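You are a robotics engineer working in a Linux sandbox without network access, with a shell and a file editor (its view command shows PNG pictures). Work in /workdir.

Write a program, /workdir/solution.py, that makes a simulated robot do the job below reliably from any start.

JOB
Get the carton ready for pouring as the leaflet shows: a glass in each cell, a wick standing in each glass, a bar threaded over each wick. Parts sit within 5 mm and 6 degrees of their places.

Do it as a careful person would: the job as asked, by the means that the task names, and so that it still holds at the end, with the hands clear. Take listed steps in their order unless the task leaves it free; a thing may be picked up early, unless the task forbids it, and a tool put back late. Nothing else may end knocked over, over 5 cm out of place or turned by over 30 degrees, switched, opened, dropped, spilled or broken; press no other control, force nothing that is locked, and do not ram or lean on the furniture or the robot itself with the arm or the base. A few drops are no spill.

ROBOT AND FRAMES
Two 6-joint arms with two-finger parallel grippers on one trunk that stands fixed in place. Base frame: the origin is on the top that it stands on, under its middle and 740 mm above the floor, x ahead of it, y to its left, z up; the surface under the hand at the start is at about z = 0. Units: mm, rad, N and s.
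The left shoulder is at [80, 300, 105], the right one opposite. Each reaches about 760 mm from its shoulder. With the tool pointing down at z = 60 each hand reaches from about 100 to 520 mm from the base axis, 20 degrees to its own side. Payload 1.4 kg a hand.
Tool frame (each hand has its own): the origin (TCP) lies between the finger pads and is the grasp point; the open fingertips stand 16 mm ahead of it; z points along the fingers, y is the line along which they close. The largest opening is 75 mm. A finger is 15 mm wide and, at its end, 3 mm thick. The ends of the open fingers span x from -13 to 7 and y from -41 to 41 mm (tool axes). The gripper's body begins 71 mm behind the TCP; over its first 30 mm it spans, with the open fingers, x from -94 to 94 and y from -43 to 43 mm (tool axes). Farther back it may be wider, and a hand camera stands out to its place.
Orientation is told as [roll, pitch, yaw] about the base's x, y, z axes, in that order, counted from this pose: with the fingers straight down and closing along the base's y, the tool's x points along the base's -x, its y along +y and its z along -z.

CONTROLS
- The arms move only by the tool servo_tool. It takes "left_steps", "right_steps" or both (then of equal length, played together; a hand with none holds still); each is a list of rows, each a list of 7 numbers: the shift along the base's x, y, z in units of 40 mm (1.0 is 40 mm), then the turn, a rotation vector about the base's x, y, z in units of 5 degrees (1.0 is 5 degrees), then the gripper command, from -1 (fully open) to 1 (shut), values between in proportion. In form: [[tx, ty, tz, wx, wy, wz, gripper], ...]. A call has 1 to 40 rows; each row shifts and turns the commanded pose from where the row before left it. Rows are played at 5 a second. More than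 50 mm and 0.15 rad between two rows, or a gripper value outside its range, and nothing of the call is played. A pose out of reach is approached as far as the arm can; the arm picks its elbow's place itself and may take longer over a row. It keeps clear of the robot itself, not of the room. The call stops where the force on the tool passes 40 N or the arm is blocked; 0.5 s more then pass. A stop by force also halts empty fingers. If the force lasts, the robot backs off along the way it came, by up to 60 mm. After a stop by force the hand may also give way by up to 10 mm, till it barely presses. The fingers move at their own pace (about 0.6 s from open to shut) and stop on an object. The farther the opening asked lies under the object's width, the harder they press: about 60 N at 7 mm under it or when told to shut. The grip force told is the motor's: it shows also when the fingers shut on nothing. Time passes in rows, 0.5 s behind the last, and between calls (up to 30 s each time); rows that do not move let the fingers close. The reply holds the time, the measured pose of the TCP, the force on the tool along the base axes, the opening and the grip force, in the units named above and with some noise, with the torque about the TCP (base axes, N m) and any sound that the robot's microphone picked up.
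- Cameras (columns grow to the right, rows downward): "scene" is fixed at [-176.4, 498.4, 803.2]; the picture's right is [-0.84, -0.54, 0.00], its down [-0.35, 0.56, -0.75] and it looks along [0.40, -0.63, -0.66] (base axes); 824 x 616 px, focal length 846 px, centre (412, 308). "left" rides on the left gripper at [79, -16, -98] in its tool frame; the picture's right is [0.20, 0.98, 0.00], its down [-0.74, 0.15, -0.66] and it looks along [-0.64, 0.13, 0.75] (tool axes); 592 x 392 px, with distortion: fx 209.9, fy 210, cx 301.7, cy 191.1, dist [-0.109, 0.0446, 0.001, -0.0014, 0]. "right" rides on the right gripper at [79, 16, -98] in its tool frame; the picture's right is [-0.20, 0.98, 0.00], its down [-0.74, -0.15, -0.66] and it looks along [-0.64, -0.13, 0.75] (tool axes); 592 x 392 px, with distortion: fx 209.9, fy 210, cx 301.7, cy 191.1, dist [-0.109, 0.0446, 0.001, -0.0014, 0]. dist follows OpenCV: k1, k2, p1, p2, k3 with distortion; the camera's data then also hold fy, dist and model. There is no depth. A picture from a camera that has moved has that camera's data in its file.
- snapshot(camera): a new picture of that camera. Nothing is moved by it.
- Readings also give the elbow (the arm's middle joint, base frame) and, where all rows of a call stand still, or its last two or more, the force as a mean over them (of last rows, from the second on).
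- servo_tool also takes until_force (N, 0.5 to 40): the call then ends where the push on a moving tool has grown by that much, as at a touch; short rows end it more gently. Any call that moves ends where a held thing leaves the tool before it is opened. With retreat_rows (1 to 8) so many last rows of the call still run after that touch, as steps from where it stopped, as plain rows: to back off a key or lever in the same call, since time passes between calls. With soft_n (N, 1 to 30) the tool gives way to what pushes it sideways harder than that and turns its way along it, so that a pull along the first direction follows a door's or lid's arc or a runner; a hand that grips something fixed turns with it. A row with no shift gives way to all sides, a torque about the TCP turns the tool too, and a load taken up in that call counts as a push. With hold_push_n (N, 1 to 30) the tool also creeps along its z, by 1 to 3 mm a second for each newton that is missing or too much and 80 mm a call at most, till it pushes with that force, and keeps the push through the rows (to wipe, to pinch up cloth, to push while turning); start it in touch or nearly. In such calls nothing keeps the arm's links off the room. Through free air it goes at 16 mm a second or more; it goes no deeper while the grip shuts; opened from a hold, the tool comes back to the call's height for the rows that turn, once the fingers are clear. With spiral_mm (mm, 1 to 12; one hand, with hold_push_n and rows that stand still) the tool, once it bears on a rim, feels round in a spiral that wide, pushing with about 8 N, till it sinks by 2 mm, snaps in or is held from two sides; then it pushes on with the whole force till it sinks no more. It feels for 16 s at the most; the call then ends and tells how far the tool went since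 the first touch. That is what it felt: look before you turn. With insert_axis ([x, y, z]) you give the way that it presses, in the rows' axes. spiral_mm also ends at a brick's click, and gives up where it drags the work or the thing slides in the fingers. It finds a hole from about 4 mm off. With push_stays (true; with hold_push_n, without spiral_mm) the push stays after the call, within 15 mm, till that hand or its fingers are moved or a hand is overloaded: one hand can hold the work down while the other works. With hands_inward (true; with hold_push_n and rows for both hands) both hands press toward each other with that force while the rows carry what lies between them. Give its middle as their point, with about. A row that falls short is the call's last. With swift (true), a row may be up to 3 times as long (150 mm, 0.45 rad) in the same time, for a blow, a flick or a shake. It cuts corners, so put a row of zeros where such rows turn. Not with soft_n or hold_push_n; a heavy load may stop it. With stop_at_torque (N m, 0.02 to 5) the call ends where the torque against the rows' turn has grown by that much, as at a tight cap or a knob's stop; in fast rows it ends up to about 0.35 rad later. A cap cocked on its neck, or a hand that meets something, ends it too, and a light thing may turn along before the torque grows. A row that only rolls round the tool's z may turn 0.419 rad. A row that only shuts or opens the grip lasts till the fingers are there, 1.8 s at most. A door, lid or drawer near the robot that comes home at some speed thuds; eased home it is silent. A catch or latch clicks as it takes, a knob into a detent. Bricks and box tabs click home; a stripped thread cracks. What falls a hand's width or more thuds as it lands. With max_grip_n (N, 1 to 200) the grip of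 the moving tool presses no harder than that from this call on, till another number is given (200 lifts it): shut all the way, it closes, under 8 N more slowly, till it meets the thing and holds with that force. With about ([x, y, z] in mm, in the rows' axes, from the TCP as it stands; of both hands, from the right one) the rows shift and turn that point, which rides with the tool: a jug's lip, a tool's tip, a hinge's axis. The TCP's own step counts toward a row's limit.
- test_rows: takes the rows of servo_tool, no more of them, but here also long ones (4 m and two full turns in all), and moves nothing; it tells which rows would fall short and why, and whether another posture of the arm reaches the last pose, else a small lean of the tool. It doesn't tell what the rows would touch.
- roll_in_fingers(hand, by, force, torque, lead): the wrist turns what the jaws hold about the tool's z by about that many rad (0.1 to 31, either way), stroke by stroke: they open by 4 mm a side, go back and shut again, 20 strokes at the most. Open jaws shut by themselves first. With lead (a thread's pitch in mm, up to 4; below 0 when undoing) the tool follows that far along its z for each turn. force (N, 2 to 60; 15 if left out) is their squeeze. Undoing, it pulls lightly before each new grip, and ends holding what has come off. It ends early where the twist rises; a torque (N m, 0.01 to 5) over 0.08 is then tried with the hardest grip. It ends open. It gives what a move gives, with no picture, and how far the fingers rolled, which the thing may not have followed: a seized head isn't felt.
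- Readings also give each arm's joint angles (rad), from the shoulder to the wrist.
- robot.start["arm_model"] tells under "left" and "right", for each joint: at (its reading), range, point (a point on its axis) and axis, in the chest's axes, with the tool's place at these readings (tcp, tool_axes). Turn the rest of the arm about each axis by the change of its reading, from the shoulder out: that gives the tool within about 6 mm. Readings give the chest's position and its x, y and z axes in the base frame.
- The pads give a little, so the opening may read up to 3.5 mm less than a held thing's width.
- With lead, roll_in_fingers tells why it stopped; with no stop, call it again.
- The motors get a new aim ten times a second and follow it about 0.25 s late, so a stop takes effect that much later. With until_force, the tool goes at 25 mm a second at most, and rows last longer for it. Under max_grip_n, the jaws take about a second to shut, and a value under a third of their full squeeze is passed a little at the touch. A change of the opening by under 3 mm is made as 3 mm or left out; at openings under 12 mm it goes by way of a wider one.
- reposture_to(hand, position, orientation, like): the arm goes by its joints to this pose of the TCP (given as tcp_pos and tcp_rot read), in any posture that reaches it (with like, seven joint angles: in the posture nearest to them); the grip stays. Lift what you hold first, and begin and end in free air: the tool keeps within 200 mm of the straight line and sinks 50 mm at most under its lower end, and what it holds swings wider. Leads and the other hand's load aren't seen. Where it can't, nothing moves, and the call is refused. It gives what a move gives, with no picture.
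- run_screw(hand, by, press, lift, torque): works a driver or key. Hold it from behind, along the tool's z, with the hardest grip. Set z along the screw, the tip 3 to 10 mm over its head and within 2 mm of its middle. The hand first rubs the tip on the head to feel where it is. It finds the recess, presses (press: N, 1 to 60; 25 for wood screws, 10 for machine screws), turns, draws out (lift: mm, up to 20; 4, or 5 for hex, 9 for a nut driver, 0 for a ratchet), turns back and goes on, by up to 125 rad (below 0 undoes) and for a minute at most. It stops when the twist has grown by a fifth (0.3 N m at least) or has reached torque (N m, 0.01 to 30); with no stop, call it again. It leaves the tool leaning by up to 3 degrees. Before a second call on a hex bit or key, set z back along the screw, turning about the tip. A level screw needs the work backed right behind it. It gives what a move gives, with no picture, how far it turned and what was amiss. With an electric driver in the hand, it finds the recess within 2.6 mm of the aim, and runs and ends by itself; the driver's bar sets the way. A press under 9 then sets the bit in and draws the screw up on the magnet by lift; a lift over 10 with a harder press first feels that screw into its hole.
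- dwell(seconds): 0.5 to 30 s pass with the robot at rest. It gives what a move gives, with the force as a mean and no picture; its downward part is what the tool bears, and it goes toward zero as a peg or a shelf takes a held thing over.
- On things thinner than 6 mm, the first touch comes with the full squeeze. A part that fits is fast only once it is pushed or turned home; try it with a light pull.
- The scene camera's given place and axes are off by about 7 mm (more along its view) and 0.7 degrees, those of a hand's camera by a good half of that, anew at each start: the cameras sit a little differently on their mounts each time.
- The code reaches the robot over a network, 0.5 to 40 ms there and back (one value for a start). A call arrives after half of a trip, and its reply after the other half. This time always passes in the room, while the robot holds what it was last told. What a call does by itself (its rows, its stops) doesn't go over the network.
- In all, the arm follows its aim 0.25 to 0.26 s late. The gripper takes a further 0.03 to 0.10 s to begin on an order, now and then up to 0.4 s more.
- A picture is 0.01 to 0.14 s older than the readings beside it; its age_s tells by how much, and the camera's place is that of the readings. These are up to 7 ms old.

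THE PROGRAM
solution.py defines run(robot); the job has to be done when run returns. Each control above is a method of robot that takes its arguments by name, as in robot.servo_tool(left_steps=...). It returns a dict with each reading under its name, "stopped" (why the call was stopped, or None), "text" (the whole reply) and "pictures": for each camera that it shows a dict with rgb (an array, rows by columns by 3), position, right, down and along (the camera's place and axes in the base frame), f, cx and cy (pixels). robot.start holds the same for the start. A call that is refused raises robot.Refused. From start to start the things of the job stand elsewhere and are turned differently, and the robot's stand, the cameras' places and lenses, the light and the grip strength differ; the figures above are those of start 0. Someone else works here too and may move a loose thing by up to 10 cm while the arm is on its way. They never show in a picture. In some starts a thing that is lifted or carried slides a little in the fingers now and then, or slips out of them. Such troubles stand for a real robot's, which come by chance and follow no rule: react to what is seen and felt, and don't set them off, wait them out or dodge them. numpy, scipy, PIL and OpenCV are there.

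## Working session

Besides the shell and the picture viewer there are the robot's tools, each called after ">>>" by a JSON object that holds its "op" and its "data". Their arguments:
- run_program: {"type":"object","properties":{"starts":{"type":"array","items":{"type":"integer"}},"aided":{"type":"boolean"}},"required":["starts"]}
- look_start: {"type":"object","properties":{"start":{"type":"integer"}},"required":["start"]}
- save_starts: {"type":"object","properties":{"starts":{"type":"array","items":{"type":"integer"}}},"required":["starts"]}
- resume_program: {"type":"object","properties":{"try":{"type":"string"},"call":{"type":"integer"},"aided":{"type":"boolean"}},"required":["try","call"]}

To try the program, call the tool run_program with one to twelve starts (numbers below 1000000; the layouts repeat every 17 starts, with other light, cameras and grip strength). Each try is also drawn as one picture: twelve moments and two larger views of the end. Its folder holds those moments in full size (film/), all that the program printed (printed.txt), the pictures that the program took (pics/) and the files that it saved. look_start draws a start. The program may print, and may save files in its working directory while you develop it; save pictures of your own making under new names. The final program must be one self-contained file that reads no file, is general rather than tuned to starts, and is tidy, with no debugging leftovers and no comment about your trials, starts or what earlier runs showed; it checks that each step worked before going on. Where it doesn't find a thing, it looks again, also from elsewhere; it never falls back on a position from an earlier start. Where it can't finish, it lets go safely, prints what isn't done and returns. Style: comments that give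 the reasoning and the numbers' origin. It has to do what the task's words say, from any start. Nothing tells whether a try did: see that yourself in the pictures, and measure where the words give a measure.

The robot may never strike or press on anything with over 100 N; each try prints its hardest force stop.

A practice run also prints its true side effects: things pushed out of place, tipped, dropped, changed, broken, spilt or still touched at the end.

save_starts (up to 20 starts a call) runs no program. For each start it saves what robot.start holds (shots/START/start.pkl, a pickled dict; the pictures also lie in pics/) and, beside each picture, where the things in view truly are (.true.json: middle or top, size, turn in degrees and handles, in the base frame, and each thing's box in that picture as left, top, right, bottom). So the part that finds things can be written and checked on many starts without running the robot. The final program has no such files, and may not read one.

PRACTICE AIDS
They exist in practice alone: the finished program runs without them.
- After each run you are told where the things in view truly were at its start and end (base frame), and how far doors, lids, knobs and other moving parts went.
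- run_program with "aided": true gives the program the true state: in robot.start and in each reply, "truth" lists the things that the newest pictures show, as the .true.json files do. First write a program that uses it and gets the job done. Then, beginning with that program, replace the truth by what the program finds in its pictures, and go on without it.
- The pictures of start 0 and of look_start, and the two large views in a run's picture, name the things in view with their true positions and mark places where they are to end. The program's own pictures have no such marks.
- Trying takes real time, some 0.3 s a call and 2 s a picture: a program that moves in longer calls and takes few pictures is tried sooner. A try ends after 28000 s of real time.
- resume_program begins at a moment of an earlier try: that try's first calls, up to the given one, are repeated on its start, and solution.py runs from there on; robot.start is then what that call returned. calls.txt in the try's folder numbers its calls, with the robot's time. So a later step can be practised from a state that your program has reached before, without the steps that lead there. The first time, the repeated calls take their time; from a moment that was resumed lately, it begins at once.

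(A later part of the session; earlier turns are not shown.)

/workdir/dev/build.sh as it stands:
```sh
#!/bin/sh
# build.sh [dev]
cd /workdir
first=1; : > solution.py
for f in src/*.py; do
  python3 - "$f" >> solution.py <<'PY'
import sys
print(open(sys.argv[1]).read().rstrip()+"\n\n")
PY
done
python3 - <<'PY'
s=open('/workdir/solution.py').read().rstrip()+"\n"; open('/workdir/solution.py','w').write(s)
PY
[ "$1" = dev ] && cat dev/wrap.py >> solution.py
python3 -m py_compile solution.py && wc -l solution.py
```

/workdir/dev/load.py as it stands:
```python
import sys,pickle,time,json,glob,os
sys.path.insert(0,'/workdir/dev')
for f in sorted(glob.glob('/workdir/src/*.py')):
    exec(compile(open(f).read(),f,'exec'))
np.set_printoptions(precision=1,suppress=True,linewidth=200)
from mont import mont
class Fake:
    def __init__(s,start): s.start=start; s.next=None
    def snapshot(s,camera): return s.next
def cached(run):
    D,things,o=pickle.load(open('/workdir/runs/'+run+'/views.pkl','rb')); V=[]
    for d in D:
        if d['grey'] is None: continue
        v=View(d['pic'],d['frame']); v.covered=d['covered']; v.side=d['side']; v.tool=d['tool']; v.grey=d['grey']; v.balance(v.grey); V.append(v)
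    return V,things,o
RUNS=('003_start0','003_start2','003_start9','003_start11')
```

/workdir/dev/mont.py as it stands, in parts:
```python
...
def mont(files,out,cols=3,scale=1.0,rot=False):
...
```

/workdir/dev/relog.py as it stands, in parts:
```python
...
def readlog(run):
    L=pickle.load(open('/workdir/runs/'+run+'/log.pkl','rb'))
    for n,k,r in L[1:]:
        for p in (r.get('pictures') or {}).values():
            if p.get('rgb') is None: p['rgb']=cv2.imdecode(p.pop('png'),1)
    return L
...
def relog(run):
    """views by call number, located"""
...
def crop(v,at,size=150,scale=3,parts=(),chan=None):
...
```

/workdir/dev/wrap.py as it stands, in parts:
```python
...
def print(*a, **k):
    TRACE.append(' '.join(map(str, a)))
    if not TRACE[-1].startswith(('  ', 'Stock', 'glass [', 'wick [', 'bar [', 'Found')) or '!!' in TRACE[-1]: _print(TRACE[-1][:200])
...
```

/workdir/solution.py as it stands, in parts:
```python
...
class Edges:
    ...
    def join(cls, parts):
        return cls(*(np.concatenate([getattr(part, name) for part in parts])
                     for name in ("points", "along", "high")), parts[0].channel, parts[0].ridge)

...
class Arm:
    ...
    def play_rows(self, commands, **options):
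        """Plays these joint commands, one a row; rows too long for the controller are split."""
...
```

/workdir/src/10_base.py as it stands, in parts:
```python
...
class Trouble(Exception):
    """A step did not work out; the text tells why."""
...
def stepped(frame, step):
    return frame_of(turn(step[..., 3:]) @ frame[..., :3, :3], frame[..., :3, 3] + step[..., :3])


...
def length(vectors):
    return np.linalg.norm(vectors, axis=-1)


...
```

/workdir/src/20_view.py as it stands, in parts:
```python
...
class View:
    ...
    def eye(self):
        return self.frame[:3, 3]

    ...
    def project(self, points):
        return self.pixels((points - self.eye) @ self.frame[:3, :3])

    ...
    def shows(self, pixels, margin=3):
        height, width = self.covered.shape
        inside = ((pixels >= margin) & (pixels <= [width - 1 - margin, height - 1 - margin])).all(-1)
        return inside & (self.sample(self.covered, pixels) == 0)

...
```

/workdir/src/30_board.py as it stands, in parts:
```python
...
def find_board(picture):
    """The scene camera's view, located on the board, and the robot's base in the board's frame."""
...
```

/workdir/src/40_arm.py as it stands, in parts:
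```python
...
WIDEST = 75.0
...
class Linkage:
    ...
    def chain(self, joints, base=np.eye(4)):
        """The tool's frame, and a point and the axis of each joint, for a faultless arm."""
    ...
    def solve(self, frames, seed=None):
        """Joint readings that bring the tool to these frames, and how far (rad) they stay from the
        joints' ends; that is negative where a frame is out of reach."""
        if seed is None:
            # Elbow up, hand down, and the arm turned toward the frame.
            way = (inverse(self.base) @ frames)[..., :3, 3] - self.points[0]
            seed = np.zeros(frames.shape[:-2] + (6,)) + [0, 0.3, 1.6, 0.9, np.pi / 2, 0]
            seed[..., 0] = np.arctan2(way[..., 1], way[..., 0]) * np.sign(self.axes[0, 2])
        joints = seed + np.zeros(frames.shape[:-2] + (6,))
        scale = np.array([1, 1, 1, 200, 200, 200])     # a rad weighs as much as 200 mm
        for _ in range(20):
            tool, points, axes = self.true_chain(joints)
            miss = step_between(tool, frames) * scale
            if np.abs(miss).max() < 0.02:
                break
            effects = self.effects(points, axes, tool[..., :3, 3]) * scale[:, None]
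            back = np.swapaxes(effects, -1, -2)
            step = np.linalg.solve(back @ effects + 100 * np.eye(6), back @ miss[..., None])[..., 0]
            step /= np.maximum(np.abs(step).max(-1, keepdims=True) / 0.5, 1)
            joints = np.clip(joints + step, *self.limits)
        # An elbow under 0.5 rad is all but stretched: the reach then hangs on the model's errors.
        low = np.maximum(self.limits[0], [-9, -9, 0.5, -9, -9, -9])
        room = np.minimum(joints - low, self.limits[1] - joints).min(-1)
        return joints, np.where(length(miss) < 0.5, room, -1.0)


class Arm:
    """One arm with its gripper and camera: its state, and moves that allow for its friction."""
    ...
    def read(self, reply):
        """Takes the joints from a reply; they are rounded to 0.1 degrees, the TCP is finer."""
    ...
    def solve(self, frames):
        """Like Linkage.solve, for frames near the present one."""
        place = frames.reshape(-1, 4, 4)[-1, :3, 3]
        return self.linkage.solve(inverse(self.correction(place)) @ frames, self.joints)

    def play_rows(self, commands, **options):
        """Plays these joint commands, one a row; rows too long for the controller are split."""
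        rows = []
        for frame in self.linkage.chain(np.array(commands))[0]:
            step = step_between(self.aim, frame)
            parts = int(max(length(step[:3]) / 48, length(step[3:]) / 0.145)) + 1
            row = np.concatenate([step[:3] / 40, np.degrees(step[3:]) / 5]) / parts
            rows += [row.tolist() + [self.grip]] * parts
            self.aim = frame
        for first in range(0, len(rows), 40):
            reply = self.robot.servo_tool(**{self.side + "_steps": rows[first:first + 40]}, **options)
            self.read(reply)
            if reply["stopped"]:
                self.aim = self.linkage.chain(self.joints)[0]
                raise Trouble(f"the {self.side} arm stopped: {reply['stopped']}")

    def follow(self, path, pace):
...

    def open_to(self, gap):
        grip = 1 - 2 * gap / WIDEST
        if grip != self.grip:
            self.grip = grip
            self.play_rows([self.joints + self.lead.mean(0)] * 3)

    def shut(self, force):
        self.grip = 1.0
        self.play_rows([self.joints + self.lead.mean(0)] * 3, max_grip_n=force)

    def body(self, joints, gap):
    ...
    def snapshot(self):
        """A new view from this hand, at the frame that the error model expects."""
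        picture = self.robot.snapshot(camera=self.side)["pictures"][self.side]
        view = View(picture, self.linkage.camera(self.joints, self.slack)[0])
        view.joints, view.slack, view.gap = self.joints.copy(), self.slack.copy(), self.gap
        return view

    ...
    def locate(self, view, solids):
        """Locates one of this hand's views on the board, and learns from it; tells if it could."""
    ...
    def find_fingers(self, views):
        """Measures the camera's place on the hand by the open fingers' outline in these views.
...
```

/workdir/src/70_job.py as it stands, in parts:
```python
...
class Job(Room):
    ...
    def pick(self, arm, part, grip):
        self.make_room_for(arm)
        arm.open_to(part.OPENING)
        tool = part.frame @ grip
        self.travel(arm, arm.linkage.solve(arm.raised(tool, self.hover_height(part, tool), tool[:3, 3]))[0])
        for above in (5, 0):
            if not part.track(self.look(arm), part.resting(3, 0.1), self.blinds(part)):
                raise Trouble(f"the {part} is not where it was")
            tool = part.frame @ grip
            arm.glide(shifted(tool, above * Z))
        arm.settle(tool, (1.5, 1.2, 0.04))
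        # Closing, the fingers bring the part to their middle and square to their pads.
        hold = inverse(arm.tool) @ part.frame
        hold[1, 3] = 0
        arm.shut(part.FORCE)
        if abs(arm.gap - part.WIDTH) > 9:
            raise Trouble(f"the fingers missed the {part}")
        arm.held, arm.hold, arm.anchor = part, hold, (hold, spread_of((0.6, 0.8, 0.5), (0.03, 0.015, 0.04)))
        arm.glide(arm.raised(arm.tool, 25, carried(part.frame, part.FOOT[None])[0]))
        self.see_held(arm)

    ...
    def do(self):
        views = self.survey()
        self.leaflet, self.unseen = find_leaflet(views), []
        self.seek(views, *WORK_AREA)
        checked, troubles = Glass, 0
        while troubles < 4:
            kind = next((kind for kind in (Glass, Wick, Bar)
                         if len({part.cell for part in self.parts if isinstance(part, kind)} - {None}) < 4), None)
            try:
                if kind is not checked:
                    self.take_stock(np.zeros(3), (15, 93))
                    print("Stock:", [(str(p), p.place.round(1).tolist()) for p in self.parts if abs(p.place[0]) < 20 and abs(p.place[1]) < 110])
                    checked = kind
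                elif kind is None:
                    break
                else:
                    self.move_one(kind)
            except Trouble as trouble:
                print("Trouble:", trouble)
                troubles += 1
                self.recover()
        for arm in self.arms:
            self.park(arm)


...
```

```bash
cd /workdir; export OMP_NUM_THREADS=1; cat > dev/r3.py <<'E'
# commanded joints vs reached joints for each servo call
exec(open('/workdir/dev/relog.py').read())
def cmds(run):
    L=readlog(run); st=L[0][2]; R=Fake(st); arms={s:Arm(R,s,np.eye(4)) for s in ('left','right')}; out=[]
    for a in arms.values(): a.linkage.errors[:]=0
    for i,(n,k,r) in enumerate(L):
        if n!='servo_tool': continue
        s=[x for x in k if x.endswith('_steps')][0]; a=arms[s[:-6]]; before=a.joints.copy()
        for row in np.array(k[s]): a.aim=stepped(a.aim,np.r_[row[:3]*40,np.radians(row[3:6]*5)])
        for b in arms.values(): b.read(r)
        q,room=a.linkage.solve(a.aim,a.joints); out.append((i,a.side,before,q,a.joints.copy(),r))
        if r['stopped']: a.aim=a.linkage.chain(a.joints)[0]
    return out,arms
if __name__=='__main__':
    np.set_printoptions(precision=3)
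    for run in sys.argv[1:]:
        out,arms=cmds(run)
        for i,s,b,q,j,r in out:
            if np.abs(q-j).max()>0.025: print(run,i,s,'from',b,'cmd',q,'got',j,r[s+'_elbow'])
    print(arms['right'].linkage.limits)
E
python3 dev/r3.py 006_start5 006_start1 006_start3 006_start6 006_start0 006_start4
```

```text
006_start5 83 right from [ 0.681  0.883  0.635  1.415  1.621 -1.948] cmd [ 0.683  1.019  0.515  1.502  1.616 -1.933] got [ 0.678  0.998  0.482  1.369  1.663 -1.93 ] [248.0, -148.0, 248.1]
006_start3 66 right from [0.618 0.485 1.397 1.2   1.451 1.647] cmd [ 0.344  0.003  1.855  1.099  1.685 -1.228] got [ 0.346 -0.007  1.87   1.115  1.667 -1.199] [76.9, -294.1, 368.9]
006_start3 174 left from [-0.2   -0.094  2.409  0.949  1.127  1.292] cmd [ 0.918 -0.199  2.57  -0.263  1.335 -0.128] got [ 0.92  -0.199  2.575 -0.232  1.34  -0.124] [40.1, 326.0, 364.1]
[[-2.583 -1.536  0.035 -1.536  0.035 -2.059]
 [ 3.019  2.059  3.054  1.536  3.107  2.059]]
```

```bash
cd /workdir; export OMP_NUM_THREADS=1; python3 - <<'E'
import pickle
L=pickle.load(open('runs/006_start5/log.pkl','rb'))
rows=L[83][1]['right_steps']
open('solution.py','w').write(f'''
def run(robot):
    print(sorted(robot.start))
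    r=robot.test_rows(right_steps={rows!r})
    print({{k:v for k,v in r.items()}})
    r=robot.test_rows(right_steps=[[0,0,-0.2,0,0,0,-1]]*3)
    print({{k:v for k,v in r.items()}})
    r=robot.test_rows(right_steps=[[0,0,0,0,0,-4,-1]]*3)
    print({{k:v for k,v in r.items()}})
''')
E
```

```text
(no output)
```

>>> {"op": "resume_program", "data": {"try": "006_start5", "call": 81, "aided": true}}

```text
start 5: the program ran to its end; ended at 152 s after 3 calls; force stops 0; side effects: none; picture: runs/007_start5/film.png
truly, at the start (base frame, mm): petal glass middle [279.0, -1.0, 43.0], turned -43.0 degrees; long wick middle [275.0, -365.0, 59.0], turned -90.0 degrees; centring bar middle [275.0, -465.0, 28.0], turned -90.0 degrees; petal glass middle [285.0, -127.0, 43.0], turned 138.0 degrees; long wick middle [335.0, -365.0, 59.0], turned -90.0 degrees; centring bar middle [335.0, -465.0, 28.0], turned -90.0 degrees; petal glass middle [407.0, 89.0, 43.0], turned -145.0 degrees; long wick middle [395.0, -365.0, 59.0], turned -90.0 degrees; centring bar middle [395.0, -465.0, 28.0], turned -90.0 degrees; petal glass middle [499.0, -13.0, 43.0], turned -91.0 degrees; long wick middle [455.0, -365.0, 59.0], turned -90.0 degrees; centring bar middle [455.0, -465.0, 28.0], turned -90.0 degrees; pouring carton middle [365.0, -170.0, 30.0], turned -90.0 degrees; dark grey work board middle [365.0, -170.0, 14.0], turned -90.0 degrees
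truly, at the end (base frame, mm): petal glass middle [367.0, -200.0, 46.0], turned -90.0 degrees; long wick middle [275.0, -365.0, 59.0], turned -90.0 degrees; centring bar middle [275.0, -465.0, 28.0], turned -90.0 degrees; petal glass middle [364.0, -264.0, 46.0], turned 45.0 degrees; long wick middle [335.0, -365.0, 59.0], turned -90.0 degrees; centring bar middle [335.0, -465.0, 28.0], turned -90.0 degrees; petal glass middle [407.0, 89.0, 43.0], turned -145.0 degrees; long wick middle [395.0, -365.0, 59.0], turned -90.0 degrees; petal glass middle [499.0, -13.0, 43.0], turned -91.0 degrees; wicking leaflet middle [635.0, -170.0, 133.0], turned -90.0 degrees; pouring carton middle [365.0, -170.0, 30.0], turned -90.0 degrees; dark grey work board middle [365.0, -170.0, 14.0], turned -90.0 degrees
reaches the last pose from here; it does with the tool turned by [0.192, -0.175, 0.052] rad about the base axes)', 'right hand would fall short': 'row 1, 2, 3 (row 1: joint 4 at its end (1 is at the shoulder); short by 1.0 mm and 0.175 rad; no clear posture reaches the last pose from here; it does with the tool turned by [0.192, -0.175, 0.052] rad about the base axes)', 'truth': [{'name': 'petal glass', 'centre': [367.0, -200.0, 46.0], 'size': [52.0, 49.0, 60.0], 'yaw': -90.0, 'tilt': 0, 'foot_top_z': [16.0, 76.0]}, {'name': 'long wick', 'centre': [275.0, -365.0, 59.0], 'size': [20.0, 20.0, 92.0], 'yaw': -90.0, 'tilt': 0, 'foot_top_z': [13.0, 105.0]}, {'name': 'centring bar', 'centre': [275.0, -465.0, 28.0], 'size': [90.0, 24.0, 6.0], 'yaw': -90.0, 'tilt': 0, 'foot_top_z': [25.0, 31.0]}, {'name': 'petal glass', 'centre': [364.0, -264.0, 46.0], 'size': [52.0, 49.0, 60.0], 'yaw': 45.0, 'tilt': 0, 'foot_top_z': [16.0, 76.0]}, {'name': 'long wick', 'centre': [335.0, -365.0, 59.0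], 'size': [20.0, 20.0, 92.0], 'yaw': -90.0, 'tilt': 0, 'foot_top_z': [13.0, 105.0]}, {'name': 'centring bar', 'centre': [335.0, -465.0, 28.0], 'size': [90.0, 24.0, 6.0], 'yaw': -90.0, 'tilt': 0, 'foot_top_z': [25.0, 31.0]}, {'name': 'petal glass', 'centre': [407.0, 89.0, 43.0], 'size': [52.0, 49.0, 60.0], 'yaw': -145.0, 'tilt': 0, 'foot_top_z': [13.0, 73.0]}, {'name': 'long wick', 'centre': [395.0, -365.0, 59.0], 'size': [20.0, 20.0, 92.0], 'yaw': -90.0, 'tilt': 0, 'foot_top_z': [13.0, 105.0]}, {'name': 'centring bar', 'centre': [395.0, -465.0, 28.0], 'size': [90.0, 24.0, 6.0], 'yaw': -90.0, 'tilt': 0, 'foot_top_z': [25.0, 31.0]}, {'name': 'petal glass', 'centre': [499.0, -13.0, 43.0], 'size': [52.0, 49.0, 60.0], 'yaw': -91.0, 'tilt': 0, 'foot_top_z': [13.0, 73.0]}, {'name': 'long wick', 'centre': [455.0, -365.0, 59.0], 'size': [20.0, 20.0, 92.0], 'yaw': -90.0, 'tilt': 0, 'foot_top_z': [13.0, 105.0]}, {'name': 'centring bar', 'centre': [455.0, -465.0, 28.0], 'size': [90.0, 24.0, 6.0], 'yaw': -90.0, 'tilt': 0, 'foot_top_z': [25.0, 31.0]}, {'name': 'wicking leaflet', 'centre': [635.0, -170.0, 133.0], 'size': [420.0, 193.0, 265.0], 'yaw': -90.0, 'tilt': 0, 'foot_top_z': [0.0, 265.0]}, {'name': 'pouring carton', 'centre': [365.0, -170.0, 30.0], 'size': [245.0, 59.0, 33.0], 'yaw': -90.0, 'tilt': 0, 'foot_top_z': [13.0, 46.0]}, {'name': 'dark grey work board', 'centre': [365.0, -170.0, 14.0], 'size': [760.0, 320.0, 27.0], 'yaw': -90.0, 'tilt': 0, 'foot_top_z': [0.0, 27.0]}], 'pictures': {}}
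```

```bash
cd /workdir; sed "s/'truth':.*//" runs/007_start5/printed.txt | cut -c1-1200
```

```text
['arm_model', 'chest axes', 'chest position', 'clock', 'left_contact_force', 'left_elbow', 'left_finger_gap', 'left_grip_force', 'left_joint angles', 'left_tcp_pos', 'left_tcp_rot', 'left_wrist_torque', 'pictures', "right joints allow a turn about the tool's z of", 'right_contact_force', 'right_elbow', 'right_finger_gap', 'right_grip_force', 'right_joint angles', 'right_tcp_pos', 'right_tcp_rot', 'right_wrist_torque', 'stopped', 'text', 'truth']
{'stopped': None, 'text': 'every row is in reach', 'every row is in reach': '', 
{'stopped': None, 'text': 'every row is in reach', 'every row is in reach': '', 
{'stopped': None, 'text': 'right hand would fall short: row 1, 2, 3 (row 1: joint 4 at its end (1 is at the shoulder); short by 1.0 mm and 0.175 rad; no clear posture reaches the last pose from here; it does with the tool turned by [0.192, -0.175, 0.052] rad about the base axes)', 'right hand would fall short': 'row 1, 2, 3 (row 1: joint 4 at its end (1 is at the shoulder); short by 1.0 mm and 0.175 rad; no clear posture reaches the last pose from here; it does with the tool turned by [0.192, -0.175, 0.052] rad about the base axes)', 
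```

```bash
cd /workdir; export OMP_NUM_THREADS=1; python3 - <<'E'
import pickle
L=pickle.load(open('runs/006_start5/log.pkl','rb'))
rows=L[83][1]['right_steps']
open('solution.py','w').write(f'''
def run(robot):
    for row in {rows!r}:
        r=robot.servo_tool(right_steps=[row])
        print(r['right_tcp_pos'],r['right_joint angles'],r['right_contact_force'],r['right_wrist_torque'],r['stopped'])
    for k in range(3):
        r=robot.servo_tool(right_steps=[[0,0,0,0,0,0,-1]]*5)
        print(r['right_tcp_pos'],r['right_joint angles'],r['right_contact_force'],r['right_wrist_torque'],r['stopped'])
''')
E
```

```text
(no output)
```

>>> {"op": "resume_program", "data": {"try": "006_start5", "call": 81, "aided": true}}

```text
start 5: the program ran to its end; ended at 164 s after 14 calls; force stops 0; side effects: petal glass3 is still touched; picture: runs/008_start5/film.png
truly, at the start (base frame, mm): petal glass middle [279.0, -1.0, 43.0], turned -43.0 degrees; long wick middle [275.0, -365.0, 59.0], turned -90.0 degrees; centring bar middle [275.0, -465.0, 28.0], turned -90.0 degrees; petal glass middle [285.0, -127.0, 43.0], turned 138.0 degrees; long wick middle [335.0, -365.0, 59.0], turned -90.0 degrees; centring bar middle [335.0, -465.0, 28.0], turned -90.0 degrees; petal glass middle [407.0, 89.0, 43.0], turned -145.0 degrees; long wick middle [395.0, -365.0, 59.0], turned -90.0 degrees; centring bar middle [395.0, -465.0, 28.0], turned -90.0 degrees; petal glass middle [499.0, -13.0, 43.0], turned -91.0 degrees; long wick middle [455.0, -365.0, 59.0], turned -90.0 degrees; centring bar middle [455.0, -465.0, 28.0], turned -90.0 degrees; pouring carton middle [365.0, -170.0, 30.0], turned -90.0 degrees; dark grey work board middle [365.0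, -170.0, 14.0], turned -90.0 degrees
truly, at the end (base frame, mm): petal glass middle [367.0, -200.0, 46.0], turned -90.0 degrees; centring bar middle [275.0, -465.0, 28.0], turned -90.0 degrees; petal glass middle [364.0, -264.0, 46.0], turned 45.0 degrees; centring bar middle [335.0, -465.0, 28.0], turned -90.0 degrees; petal glass middle [407.0, 89.0, 43.0], turned -145.0 degrees; centring bar middle [395.0, -465.0, 28.0], turned -90.0 degrees; petal glass middle [508.0, -14.0, 46.0], turned -91.0 degrees; centring bar middle [455.0, -465.0, 28.0], turned -90.0 degrees; wicking leaflet middle [635.0, -170.0, 133.0], turned -90.0 degrees; pouring carton middle [365.0, -170.0, 30.0], turned -90.0 degrees; dark grey work board middle [365.0, -170.0, 14.0], turned -90.0 degrees
[505.2, -4.8, 118.0] [0.677, 0.883, 0.0, 0.628, 1.415, 1.62, -1.946] [-1.5, -0.6, 0.0] [-0.04, -0.05, 0.0] None
[505.5, -4.0, 118.1] [0.677, 0.885, 0.0, 0.623, 1.414, 1.616, -1.946] [-0.6, -0.4, -0.6] [0.02, 0.0, 0.0] None
[507.5, -2.3, 113.9] [0.677, 0.899, 0.0, 0.616, 1.407, 1.616, -1.944] [-1.6, -1.2, -1.2] [0.03, -0.06, -0.01] None
[507.1, 0.9, 106.6] [0.682, 0.92, 0.0, 0.606, 1.408, 1.616, -1.939] [-2.3, -2.0, -0.9] [0.03, -0.06, 0.05] None
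[513.4, 5.6, 102.8] [0.682, 0.949, 0.0, 0.569, 1.398, 1.618, -1.934] [-2.0, -2.1, -0.3] [0.07, -0.1, -0.02] None
[514.1, 6.8, 101.5] [0.684, 0.956, 0.0, 0.562, 1.398, 1.618, -1.934] [-3.7, -2.9, 0.5] [0.05, -0.05, 0.0] None
[523.6, 10.9, 106.6] [0.684, 0.977, 0.0, 0.515, 1.384, 1.634, -1.93] [-2.8, -3.6, 0.7] [0.09, -0.09, 0.02] None
[525.3, 12.2, 107.3] [0.684, 0.984, 0.0, 0.503, 1.382, 1.637, -1.93] [-2.1, -2.8, 2.7] [0.0, -0.09, 0.03] None
[526.6, 11.0, 106.3] [0.682, 0.984, 0.0, 0.506, 1.377, 1.644, -1.929] [-3.4, -3.2, 3.8] [-0.01, -0.06, 0.05] None
[526.6, 11.0, 106.3] [0.682, 0.986, 0.0, 0.506, 1.377, 1.644, -1.929] [-4.3, -4.0, 4.2] [0.0, -0.11, 0.02] None
[530.0, 5.4, 104.8] [0.677, 0.993, 0.0, 0.499, 1.382, 1.663, -1.93] [0.6, -1.5, 3.3] [0.04, -0.07, 0.0] None
[529.9, 5.4, 104.8] [0.677, 0.993, 0.0, 0.499, 1.382, 1.663, -1.93] [-1.0, -1.4, 3.1] [-0.02, -0.1, -0.02] None
[529.9, 5.4, 104.7] [0.677, 0.993, 0.0, 0.499, 1.382, 1.663, -1.93] [-0.4, -1.4, 3.4] [-0.01, -0.13, -0.01] None
[529.8, 5.4, 104.6] [0.677, 0.993, 0.0, 0.499, 1.382, 1.663, -1.93] [-0.2, -0.9, 2.7] [-0.01, -0.09, 0.02] None
```

```bash
cd /workdir; export OMP_NUM_THREADS=1; cat > dev/x1.py <<'E'
import pickle
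def run(robot):
    st=pickle.loads(START)
    class R: start=st
    a=Arm(R,'right',np.eye(4)); a.robot=robot; a.linkage.errors[:]=0
    a.read(robot.start); a.aim=np.array(AIM)
    np.set_printoptions(precision=3,suppress=True)
    q=a.linkage.solve(a.aim,a.joints)[0]; print('cmd',q,'got',a.joints)
    def go(d,n=3):
        nonlocal q
        q=q+d; a.play_rows([q-np.array(d)*(1-(k+1)/n) for k in range(n)]+[q]); print('cmd',q,'miss',a.joints-q)
    go([0,-0.15,0,0,0,0])
    for k in range(4): go([0,0,0,0.03,0,0])
    go([0,0,0,-0.12,0,0])
    go([0,0,0,0,0,1.9],12)
    for k in range(4): go([0,0,0,0.03,0,0])
    go([0,0,0,-0.12,0,0])
    go([0,-0.3,0.4,0,0,-1.9],12)
    for k in range(4): go([0,0,0,0.03,0,0])
    go([0,0,0,-0.5,0,0],6)
    for k in range(6): go([0,0,-0.12,0,0,0])
E
python3 - <<'E'
exec(open('/workdir/dev/r3.py').read().split("if __name__")[0])
L=readlog('006_start5'); st=L[0][2]; R=Fake(st); a=Arm(R,'right',np.eye(4))
for n,k,r in L[:82]:
    for row in np.array(k.get('right_steps',[])): a.aim=stepped(a.aim,np.r_[row[:3]*40,np.radians(row[3:6]*5)])
st=dict(st); st['truth']=None; st['pictures']={c:dict(p,rgb=np.zeros((4,4,3),np.uint8)) for c,p in st['pictures'].items()}
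src=''.join(open(f).read()+'\n' for f in sorted(glob.glob('src/[1-4]*.py')))
open('solution.py','w').write(src+'START=%r\nAIM=%r\n'%(pickle.dumps(st),a.aim.tolist())+open('dev/x1.py').read())
E
```

```text
(no output)
```

>>> {"op": "resume_program", "data": {"try": "006_start5", "call": 81, "aided": true}}

```text
start 5: the program ran to its end; ended at 193 s after 24 calls; force stops 0; side effects: none; picture: runs/009_start5/film.png
truly, at the start (base frame, mm): petal glass middle [279.0, -1.0, 43.0], turned -43.0 degrees; long wick middle [275.0, -365.0, 59.0], turned -90.0 degrees; centring bar middle [275.0, -465.0, 28.0], turned -90.0 degrees; petal glass middle [285.0, -127.0, 43.0], turned 138.0 degrees; long wick middle [335.0, -365.0, 59.0], turned -90.0 degrees; centring bar middle [335.0, -465.0, 28.0], turned -90.0 degrees; petal glass middle [407.0, 89.0, 43.0], turned -145.0 degrees; long wick middle [395.0, -365.0, 59.0], turned -90.0 degrees; centring bar middle [395.0, -465.0, 28.0], turned -90.0 degrees; petal glass middle [499.0, -13.0, 43.0], turned -91.0 degrees; long wick middle [455.0, -365.0, 59.0], turned -90.0 degrees; centring bar middle [455.0, -465.0, 28.0], turned -90.0 degrees; pouring carton middle [365.0, -170.0, 30.0], turned -90.0 degrees; dark grey work board middle [365.0, -170.0, 14.0], turned -90.0 degrees
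truly, at the end (base frame, mm): petal glass middle [367.0, -200.0, 46.0], turned -90.0 degrees; long wick middle [275.0, -365.0, 59.0], turned -90.0 degrees; centring bar middle [275.0, -465.0, 28.0], turned -90.0 degrees; petal glass middle [364.0, -264.0, 46.0], turned 45.0 degrees; long wick middle [335.0, -365.0, 59.0], turned -90.0 degrees; centring bar middle [335.0, -465.0, 28.0], turned -90.0 degrees; petal glass middle [407.0, 89.0, 43.0], turned -145.0 degrees; long wick middle [395.0, -365.0, 59.0], turned -90.0 degrees; centring bar middle [395.0, -465.0, 28.0], turned -90.0 degrees; petal glass middle [499.0, -13.0, 43.0], turned -91.0 degrees; long wick middle [455.0, -365.0, 59.0], turned -90.0 degrees; centring bar middle [455.0, -465.0, 28.0], turned -90.0 degrees
cmd [ 0.683  0.882  0.647  1.424  1.624 -1.955] got [ 0.681  0.883  0.635  1.415  1.621 -1.948]
cmd [ 0.683  0.732  0.647  1.424  1.624 -1.955] miss [-0.001  0.017 -0.     0.007 -0.001  0.008]
cmd [ 0.683  0.732  0.647  1.454  1.624 -1.955] miss [-0.002  0.014  0.005 -0.018 -0.001  0.007]
cmd [ 0.683  0.732  0.647  1.484  1.624 -1.955] miss [-0.001  0.016 -0.006 -0.045 -0.001  0.007]
cmd [ 0.683  0.732  0.647  1.514  1.624 -1.955] miss [-0.002  0.014 -0.01  -0.071 -0.003  0.007]
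cmd [ 0.683  0.732  0.647  1.544  1.624 -1.955] miss [-0.001  0.014  0.017 -0.094 -0.003  0.007]
cmd [ 0.683  0.732  0.647  1.424  1.624 -1.955] miss [-0.002  0.01  -0.017  0.011 -0.001  0.007]
cmd [ 0.683  0.732  0.647  1.424  1.624 -0.055] miss [-0.     0.008 -0.006  0.006 -0.001 -0.01 ]
cmd [ 0.683  0.732  0.647  1.454  1.624 -0.055] miss [ 0.     0.009 -0.009 -0.017 -0.001 -0.003]
cmd [ 0.683  0.732  0.647  1.484  1.624 -0.055] miss [-0.001  0.011 -0.001 -0.044 -0.003 -0.003]
cmd [ 0.683  0.732  0.647  1.514  1.624 -0.055] miss [-0.001  0.01  -0.012 -0.071 -0.003 -0.004]
cmd [ 0.683  0.732  0.647  1.544  1.624 -0.055] miss [ 0.001  0.011  0.018 -0.094 -0.003 -0.003]
cmd [ 0.683  0.732  0.647  1.424  1.624 -0.055] miss [ 0.     0.006 -0.027  0.01  -0.001 -0.003]
cmd [ 0.683  0.432  1.047  1.424  1.624 -1.955] miss [-0.001  0.029 -0.026  0.018 -0.003  0.015]
cmd [ 0.683  0.432  1.047  1.454  1.624 -1.955] miss [ 0.     0.019 -0.009 -0.011 -0.003  0.011]
cmd [ 0.683  0.432  1.047  1.484  1.624 -1.955] miss [ 0.001  0.019 -0.007 -0.002 -0.003  0.011]
cmd [ 0.683  0.432  1.047  1.514  1.624 -1.955] miss [ 0.001  0.019 -0.008 -0.024 -0.003  0.011]
cmd [ 0.683  0.432  1.047  1.544  1.624 -1.955] miss [ 0.002  0.011  0.01  -0.052 -0.003  0.011]
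cmd [ 0.683  0.432  1.047  1.044  1.624 -1.955] miss [-0.002  0.01  -0.01   0.022  0.003  0.004]
cmd [ 0.683  0.432  0.927  1.044  1.624 -1.955] miss [-0.002  0.008 -0.011  0.015  0.003  0.004]
cmd [ 0.683  0.432  0.807  1.044  1.624 -1.955] miss [-0.001  0.004 -0.008  0.012  0.004  0.004]
cmd [ 0.683  0.432  0.687  1.044  1.624 -1.955] miss [-0.001  0.     0.005  0.009  0.006  0.002]
cmd [ 0.683  0.432  0.567  1.044  1.624 -1.955] miss [-0.001  0.    -0.038  0.003  0.006  0.002]
cmd [ 0.683  0.432  0.447  1.044  1.624 -1.955] miss [-0.001  0.01  -0.043  0.01   0.007  0.   ]
cmd [ 0.683  0.432  0.327  1.044  1.624 -1.955] miss [-0.     0.02  -0.018  0.02   0.01  -0.   ]
```

```bash
cd /workdir; export OMP_NUM_THREADS=1; python3 - <<'E'
exec(open('/workdir/dev/r3.py').read().split("if __name__")[0])
np.set_printoptions(precision=3)
for k in (0,1,3,4,5,6):
    out,arms=cmds('006_start%d'%k); seen=[]
    for i,s,b,q,j,r in out:
        if (q[3]>1.42 or q[2]<0.85) and not any(np.abs(q-x).max()<0.03 for x in seen): seen.append(q); print(k,i,s[0],'cmd',q[1:4],'miss',(1000*(j-q)).round()[1:5])
E
```

```text
0 116 l cmd [0.818 0.848 1.323] miss [-8.  9. -0. -2.]
0 121 l cmd [0.741 0.847 1.324] miss [10.  2. -6.  2.]
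3 93 l cmd [0.82  0.755 1.196] miss [-6. 13. -1.  2.]
3 95 l cmd [0.851 0.721 1.214] miss [-5.  8.  7. -0.]
3 97 l cmd [0.942 0.676 1.233] miss [-9. 23.  4.  3.]
3 101 l cmd [0.983 0.616 1.266] miss [-4.  0.  6.  4.]
3 106 l cmd [0.889 0.641 1.257] miss [15.  7.  1.  1.]
4 113 l cmd [0.841 0.802 1.392] miss [-8. 13. -4.  1.]
4 119 l cmd [0.753 0.824 1.378] miss [14. 12. -3.  3.]
5 81 r cmd [0.882 0.647 1.424] miss [  0. -12.  -9.  -3.]
5 83 r cmd [1.019 0.515 1.502] miss [ -21.  -33. -133.   48.]
6 77 r cmd [0.782 0.82  1.385] miss [-9.  4.  0. -1.]
6 129 l cmd [0.868 0.772 1.317] miss [-2.  3.  5. -0.]
6 134 l cmd [0.782 0.794 1.299] miss [17.  2. -0. -1.]
```

```bash
cd /workdir; export OMP_NUM_THREADS=1; cat > dev/x2.py <<'E'
def run(robot):
    a=Arm(robot,'left',np.eye(4)); a.linkage.errors[:]=0
    q=a.joints.copy(); out=[]
    def go(t,n=3):
        nonlocal q
        t=np.array(t,float); a.play_rows([q+(t-q)*(k+1)/n for k in range(n)]+[t]); q=t
        return (1000*(a.joints-q)).round().astype(int)[1:4]
    go(q+[0,-0.3,0,-0.1,0,0],8)
    for sh,el in ((-0.1,1.7),(0.2,1.3),(0.4,1.05),(0.6,0.85),(0.7,0.65),(0.3,0.65)):
        go([-0.3,sh,el,1.2,1.57,0],8)
        out.append('sh %.1f el %.2f '%(sh,el)+' '.join('%.2f:%d,%d,%d'%(w,*go([-0.3,sh,el,w,1.57,0],2)) for w in (1.28,1.36,1.41,1.45,1.49,1.52)))
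    print('\n'.join(out))
E
cat src/[1-4]*.py dev/x2.py > solution.py
```

```text
(no output)
```

>>> {"op": "run_program", "data": {"starts": [5,0], "aided": true}}

```text
start 5: the program ran to its end; ended at 58 s after 43 calls; force stops 0; side effects: none; picture: runs/010_start5/film.png
truly, at the start (base frame, mm): petal glass middle [279.0, -1.0, 43.0], turned -43.0 degrees; long wick middle [275.0, -365.0, 59.0], turned -90.0 degrees; centring bar middle [275.0, -465.0, 28.0], turned -90.0 degrees; petal glass middle [285.0, -127.0, 43.0], turned 138.0 degrees; long wick middle [335.0, -365.0, 59.0], turned -90.0 degrees; centring bar middle [335.0, -465.0, 28.0], turned -90.0 degrees; petal glass middle [407.0, 89.0, 43.0], turned -145.0 degrees; long wick middle [395.0, -365.0, 59.0], turned -90.0 degrees; centring bar middle [395.0, -465.0, 28.0], turned -90.0 degrees; petal glass middle [499.0, -13.0, 43.0], turned -91.0 degrees; long wick middle [455.0, -365.0, 59.0], turned -90.0 degrees; centring bar middle [455.0, -465.0, 28.0], turned -90.0 degrees; pouring carton middle [365.0, -170.0, 30.0], turned -90.0 degrees; dark grey work board middle [365.0, -170.0, 14.0], turned -90.0 degrees
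truly, at the end (base frame, mm): petal glass middle [279.0, -1.0, 43.0], turned -43.0 degrees; long wick middle [275.0, -365.0, 59.0], turned -90.0 degrees; centring bar middle [275.0, -465.0, 28.0], turned -90.0 degrees; petal glass middle [285.0, -127.0, 43.0], turned 138.0 degrees; long wick middle [335.0, -365.0, 59.0], turned -90.0 degrees; centring bar middle [335.0, -465.0, 28.0], turned -90.0 degrees; petal glass middle [407.0, 89.0, 43.0], turned -145.0 degrees; long wick middle [395.0, -365.0, 59.0], turned -90.0 degrees; centring bar middle [395.0, -465.0, 28.0], turned -90.0 degrees; petal glass middle [499.0, -13.0, 43.0], turned -91.0 degrees; long wick middle [455.0, -365.0, 59.0], turned -90.0 degrees; centring bar middle [455.0, -465.0, 28.0], turned -90.0 degrees; pouring carton middle [365.0, -170.0, 30.0], turned -90.0 degrees; dark grey work board middle [365.0, -170.0, 14.0], turned -90.0 degrees
sh -0.1 el 1.70 1.28:19,-13,-15 1.36:17,-12,-11 1.41:12,-10,-15 1.45:12,-9,-9 1.49:12,-9,-9 1.52:11,-8,-10
sh 0.2 el 1.30 1.28:-18,18,-13 1.36:-15,11,-14 1.41:-12,9,-10 1.45:-9,5,-14 1.49:-8,5,-11 1.52:-8,4,-12
sh 0.4 el 1.05 1.28:-13,7,-13 1.36:-13,8,-17 1.41:-12,7,-17 1.45:-12,7,-6 1.49:-12,6,-15 1.52:-12,5,-10
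sh 0.6 el 0.85 1.28:-14,1,-12 1.36:-14,2,-10 1.41:-13,0,-10 1.45:-6,-14,2 1.49:-6,-15,-10 1.52:-6,-10,-10
sh 0.7 el 0.65 1.28:-24,17,-26 1.36:-18,4,-16 1.41:-17,2,-19 1.45:-16,9,-21 1.49:-17,5,-12 1.52:-17,5,-25
sh 0.3 el 0.65 1.28:19,-34,6 1.36:17,-4,-14 1.41:11,11,-30 1.45:11,-11,-9 1.49:9,-9,-4 1.52:10,-7,-14

start 0: the program ran to its end; ended at 58 s after 43 calls; force stops 0; side effects: none; picture: runs/010_start0/film.png
truly, at the start (base frame, mm): petal glass middle [248.0, 32.0, 43.0], turned -2.0 degrees; long wick middle [225.0, -365.0, 59.0], turned -90.0 degrees; centring bar middle [225.0, -465.0, 28.0], turned -90.0 degrees; petal glass middle [156.0, 25.0, 43.0], turned 49.0 degrees; long wick middle [285.0, -365.0, 59.0], turned -90.0 degrees; centring bar middle [285.0, -465.0, 28.0], turned -90.0 degrees; petal glass middle [313.0, 172.0, 43.0], turned 80.0 degrees; long wick middle [345.0, -365.0, 59.0], turned -90.0 degrees; centring bar middle [345.0, -465.0, 28.0], turned -90.0 degrees; petal glass middle [410.0, -97.0, 43.0], turned -88.0 degrees; long wick middle [405.0, -365.0, 59.0], turned -90.0 degrees; centring bar middle [405.0, -465.0, 28.0], turned -90.0 degrees; pouring carton middle [315.0, -170.0, 30.0], turned -90.0 degrees; dark grey work board middle [315.0, -170.0, 14.0], turned -90.0 degrees; wicking leaflet middle [590.0, -198.0, 133.0], turned -90.0 degrees
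truly, at the end (base frame, mm): petal glass middle [248.0, 32.0, 43.0], turned -2.0 degrees; long wick middle [225.0, -365.0, 59.0], turned -90.0 degrees; centring bar middle [225.0, -465.0, 28.0], turned -90.0 degrees; petal glass middle [156.0, 25.0, 43.0], turned 49.0 degrees; long wick middle [285.0, -365.0, 59.0], turned -90.0 degrees; centring bar middle [285.0, -465.0, 28.0], turned -90.0 degrees; petal glass middle [313.0, 172.0, 43.0], turned 80.0 degrees; long wick middle [345.0, -365.0, 59.0], turned -90.0 degrees; centring bar middle [345.0, -465.0, 28.0], turned -90.0 degrees; petal glass middle [410.0, -97.0, 43.0], turned -88.0 degrees; long wick middle [405.0, -365.0, 59.0], turned -90.0 degrees; centring bar middle [405.0, -465.0, 28.0], turned -90.0 degrees; pouring carton middle [315.0, -170.0, 30.0], turned -90.0 degrees; dark grey work board middle [315.0, -170.0, 14.0], turned -90.0 degrees; wicking leaflet middle [590.0, -198.0, 133.0], turned -90.0 degrees
sh -0.1 el 1.70 1.28:15,-10,-13 1.36:15,-10,-12 1.41:14,-10,-11 1.45:14,-10,-12 1.49:14,-7,-13 1.52:13,-6,-15
sh 0.2 el 1.30 1.28:-9,11,-11 1.36:-9,10,-13 1.41:-9,10,-12 1.45:-8,9,-13 1.49:-8,9,-13 1.52:-9,9,-13
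sh 0.4 el 1.05 1.28:-14,6,-13 1.36:-14,6,-20 1.41:-13,6,-12 1.45:-13,6,-10 1.49:-12,2,-7 1.52:-12,2,-6
sh 0.6 el 0.85 1.28:-11,-5,-13 1.36:-11,-6,-11 1.41:-10,2,-20 1.45:-10,7,-21 1.49:-11,9,-13 1.52:-10,4,-16
sh 0.7 el 0.65 1.28:-14,-4,3 1.36:-12,-8,-13 1.41:-12,3,-12 1.45:-7,-17,3 1.49:-8,-16,-6 1.52:-4,11,-29
sh 0.3 el 0.65 1.28:24,-13,-11 1.36:24,-15,1 1.41:24,-18,2 1.45:19,-6,-21 1.49:13,3,-24 1.52:14,4,-13
```

```bash
cd /workdir; export OMP_NUM_THREADS=1; python3 - <<'E'
exec(open('/workdir/dev/relog.py').read())
np.set_printoptions(precision=0)
for k in (5,6,3):
    run='006_start%d'%k
    L=readlog(run); st=L[0][2]; sv,base=find_board(st['pictures']['scene']); R=Fake(st); arms={s:Arm(R,s,base) for s in ('left','right')}; own={'left':[],'right':[]}
    for i,(n,kk,r) in enumerate(L[:83]):
        if i and 'left_tcp_pos' in r:
            for a in arms.values(): a.read(r)
        if n=='snapshot':
            a=arms[kk['camera']]; R.next=r; v=a.snapshot(); a.locate(v,[]); own[a.side].append(v)
            if len(own[a.side])==8: a.find_fingers(own[a.side])
    for s,a in arms.items(): print(k,s,'zero',a.linkage.errors[6:12]*1e3,'sag',a.linkage.errors[18:24]*1e3,'lean',a.linkage.errors[24:30]*1e3,'play',a.linkage.errors[30:]*1e3)
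E
```

```text
5 left zero [  1.   5.   4.  22. -16.   3.] sag [ 0.  1.  1.  9. 10.  0.] lean [0. 0. 0. 4. 1. 0.] play [1. 1. 1. 0. 1. 1.]
5 right zero [-1.  6. -4. 68. 32. 11.] sag [ 0.  1. -0.  6. 10.  0.] lean [ 0.  0. -0.  5.  1.  0.] play [ 2.  0.  0. -0.  0.  0.]
6 left zero [ -0.   4.  -4. -35. -17.  20.] sag [ 0.  1.  1.  9. 10.  0.] lean [ 0.  0. -0.  4.  1.  0.] play [2. 1. 1. 1. 1. 1.]
6 right zero [-1.  4.  7. 22.  2. 18.] sag [ 0.  1. -1.  7. 10.  0.] lean [0. 0. 0. 4. 1. 0.] play [1. 1. 1. 0. 0. 0.]
3 left zero [  0.   3. -11. -76. -22. -36.] sag [ 0.  1.  1.  9. 11.  0.] lean [ 0.  0. -0.  3.  2.  0.] play [2. 0. 0. 1. 1. 1.]
3 right zero [-0.  5.  7. -0. 13. -7.] sag [ 0.  1.  0.  8. 10.  0.] lean [0. 0. 0. 4. 1. 0.] play [1. 0. 0. 0. 0. 0.]
```

```bash
cd /workdir; sed -i "s/'left'/'right'/; s/\[-0.3,sh/[-0.55,sh/g" dev/x2.py; cat src/[1-4]*.py dev/x2.py > solution.py
```

```text
(no output)
```

>>> {"op": "run_program", "data": {"starts": [5], "aided": true}}

```text
start 5: the program ran to its end; ended at 57 s after 43 calls; force stops 0; side effects: none; picture: runs/011_start5/film.png
truly, at the start (base frame, mm): petal glass middle [279.0, -1.0, 43.0], turned -43.0 degrees; long wick middle [275.0, -365.0, 59.0], turned -90.0 degrees; centring bar middle [275.0, -465.0, 28.0], turned -90.0 degrees; petal glass middle [285.0, -127.0, 43.0], turned 138.0 degrees; long wick middle [335.0, -365.0, 59.0], turned -90.0 degrees; centring bar middle [335.0, -465.0, 28.0], turned -90.0 degrees; petal glass middle [407.0, 89.0, 43.0], turned -145.0 degrees; long wick middle [395.0, -365.0, 59.0], turned -90.0 degrees; centring bar middle [395.0, -465.0, 28.0], turned -90.0 degrees; petal glass middle [499.0, -13.0, 43.0], turned -91.0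 degrees; long wick middle [455.0, -365.0, 59.0], turned -90.0 degrees; centring bar middle [455.0, -465.0, 28.0], turned -90.0 degrees; pouring carton middle [365.0, -170.0, 30.0], turned -90.0 degrees; dark grey work board middle [365.0, -170.0, 14.0], turned -90.0 degrees
truly, at the end (base frame, mm): petal glass middle [279.0, -1.0, 43.0], turned -43.0 degrees; long wick middle [275.0, -365.0, 59.0], turned -90.0 degrees; centring bar middle [275.0, -465.0, 28.0], turned -90.0 degrees; petal glass middle [285.0, -127.0, 43.0], turned 138.0 degrees; long wick middle [335.0, -365.0, 59.0], turned -90.0 degrees; centring bar middle [335.0, -465.0, 28.0], turned -90.0 degrees; petal glass middle [407.0, 89.0, 43.0], turned -145.0 degrees; long wick middle [395.0, -365.0, 59.0], turned -90.0 degrees; centring bar middle [395.0, -465.0, 28.0], turned -90.0 degrees; petal glass middle [499.0, -13.0, 43.0], turned -91.0 degrees; long wick middle [455.0, -365.0, 59.0], turned -90.0 degrees; centring bar middle [455.0, -465.0, 28.0], turned -90.0 degrees; pouring carton middle [365.0, -170.0, 30.0], turned -90.0 degrees
sh -0.1 el 1.70 1.28:-5,10,-12 1.36:-5,10,-11 1.41:-5,10,-9 1.45:-5,9,-8 1.49:-5,9,-8 1.52:-5,9,-8
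sh 0.2 el 1.30 1.28:-16,16,-11 1.36:-15,12,-9 1.41:-11,7,-10 1.45:-11,7,-10 1.49:-11,7,-13 1.52:-12,7,-14
sh 0.4 el 1.05 1.28:-16,11,-11 1.36:-15,10,-10 1.41:-15,9,-13 1.45:-14,9,-15 1.49:-14,9,-13 1.52:-14,9,-25
sh 0.6 el 0.85 1.28:-19,9,-13 1.36:-16,2,-16 1.41:-16,2,-17 1.45:-12,-4,-10 1.49:-12,-4,-17 1.52:-12,-4,-43
sh 0.7 el 0.65 1.28:-17,5,-18 1.36:-12,-6,-16 1.41:-10,0,-18 1.45:-10,-13,-9 1.49:-9,-13,-40 1.52:-7,-13,-66
sh 0.3 el 0.65 1.28:25,-21,-7 1.36:23,-15,-7 1.41:22,-11,-14 1.45:19,-15,-3 1.49:19,-14,0 1.52:19,-22,-27
```

```bash
cd /workdir; export OMP_NUM_THREADS=1; python3 - <<'E'
import re
p='src/40_arm.py'; s=open(p).read()
s=s.replace('''        # An elbow under 0.5 rad is all but stretched: the reach then hangs on the model's errors.
        low = np.maximum(self.limits[0], [-9, -9, 0.5, -9, -9, -9])
        room = np.minimum(joints - low, self.limits[1] - joints).min(-1)
        return joints, np.where(length(miss) < 0.5, room, -1.0)
''','''        return joints, np.where(length(miss) < 0.5, self.room(joints), -1.0)

    def room(self, joints):
        """How far (rad) the joints are from their ends.

        The true stops lie 0.035 rad beyond the told range, less the reading's offset.  The arm is
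        straight at an elbow reading of 0.3; near that, a few mm of error in its reach make the
        elbow and wrist truly stand far from where they are read.
        """
        low, high = self.limits + [[-0.035], [0.035]] - self.errors[6:12]
        room = np.minimum(joints - np.maximum(low, self.limits[0]), np.minimum(high, self.limits[1]) - joints)
        bend = np.maximum(joints[..., 2] - 0.3, 0.01)
        return np.min([room.min(-1), bend - 0.28, high[3] - joints[..., 3] - 0.03 / bend], 0)
''')
s=s.replace('''    def open_to(self, gap):
        grip = 1 - 2 * gap / WIDEST
        if grip != self.grip:
            self.grip = grip
            self.play_rows([self.joints + self.lead.mean(0)] * 3)

    def shut(self, force):
        self.grip = 1.0
        self.play_rows([self.joints + self.lead.mean(0)] * 3, max_grip_n=force)
''','''    def open_to(self, gap, **options):
        """Works the fingers, and waits till they have come to rest."""
        grip = float(np.clip(1 - 2 * gap / WIDEST, -1, 1))
        if grip != self.grip:
            self.grip = grip
            for _ in range(4):
                before = self.gap
                self.send([[0] * 6 + [grip]], **options)
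                if min(abs(self.gap - before), abs(self.gap - gap)) < 0.6:
                    break
''')
s=s.replace('''    def play_rows(self, commands, **options):''','''    def send(self, rows, **options):
        reply = self.robot.servo_tool(**{self.side + "_steps": rows}, **options)
        self.read(reply)
        if reply["stopped"]:
            self.aim = self.linkage.chain(self.joints)[0]
            raise Trouble(f"the {self.side} arm stopped: {reply['stopped']}")

    def play_rows(self, commands):''')
s=s.replace('''            reply = self.robot.servo_tool(**{self.side + "_steps": rows[first:first + 40]}, **options)
            self.read(reply)
            if reply["stopped"]:
                self.aim = self.linkage.chain(self.joints)[0]
                raise Trouble(f"the {self.side} arm stopped: {reply['stopped']}")
''','''            self.send(rows[first:first + 40])
''')
open(p,'w').write(s)
p='src/70_job.py'; s=open(p).read()
s=s.replace("arm.shut(part.FORCE)","arm.open_to(0, max_grip_n=part.FORCE)")
s=s.replace("while troubles < 4","while troubles < 6")
open(p,'w').write(s)
E
dev/build.sh dev
cat > dev/g5.py <<'E'
exec(open('/workdir/dev/relog.py').read())
V,o=relog(sys.argv[1]); at=np.array(eval(sys.argv[2]),float); ims=[]
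ids=[i for i in V.ids if int(sys.argv[3])<=i<=int(sys.argv[4])]
for i in ids:
    v=V[i]
    if v.shows(v.project(at)) and length(v.eye-at)<450 and len(ims)<24:
        s=int(210*90/length(v.eye-at))
        ims+=[crop(v,at,s,180/(s+1))[:180,:180],crop(v,at,s,180/(s+1),chan=v.channels['glass'])[:180,:180],crop(v,at,s,180/(s+1),chan=v.channels['rim'])[:180,:180]]
mont(ims,'pics/a.png',6)
E
python3 dev/g5.py 006_start1 129.8,-63,50 0 35; cp pics/a.png pics/b.png; python3 dev/g5.py 006_start3 -107,431,21 0 173
```

```text
1699 solution.py
```

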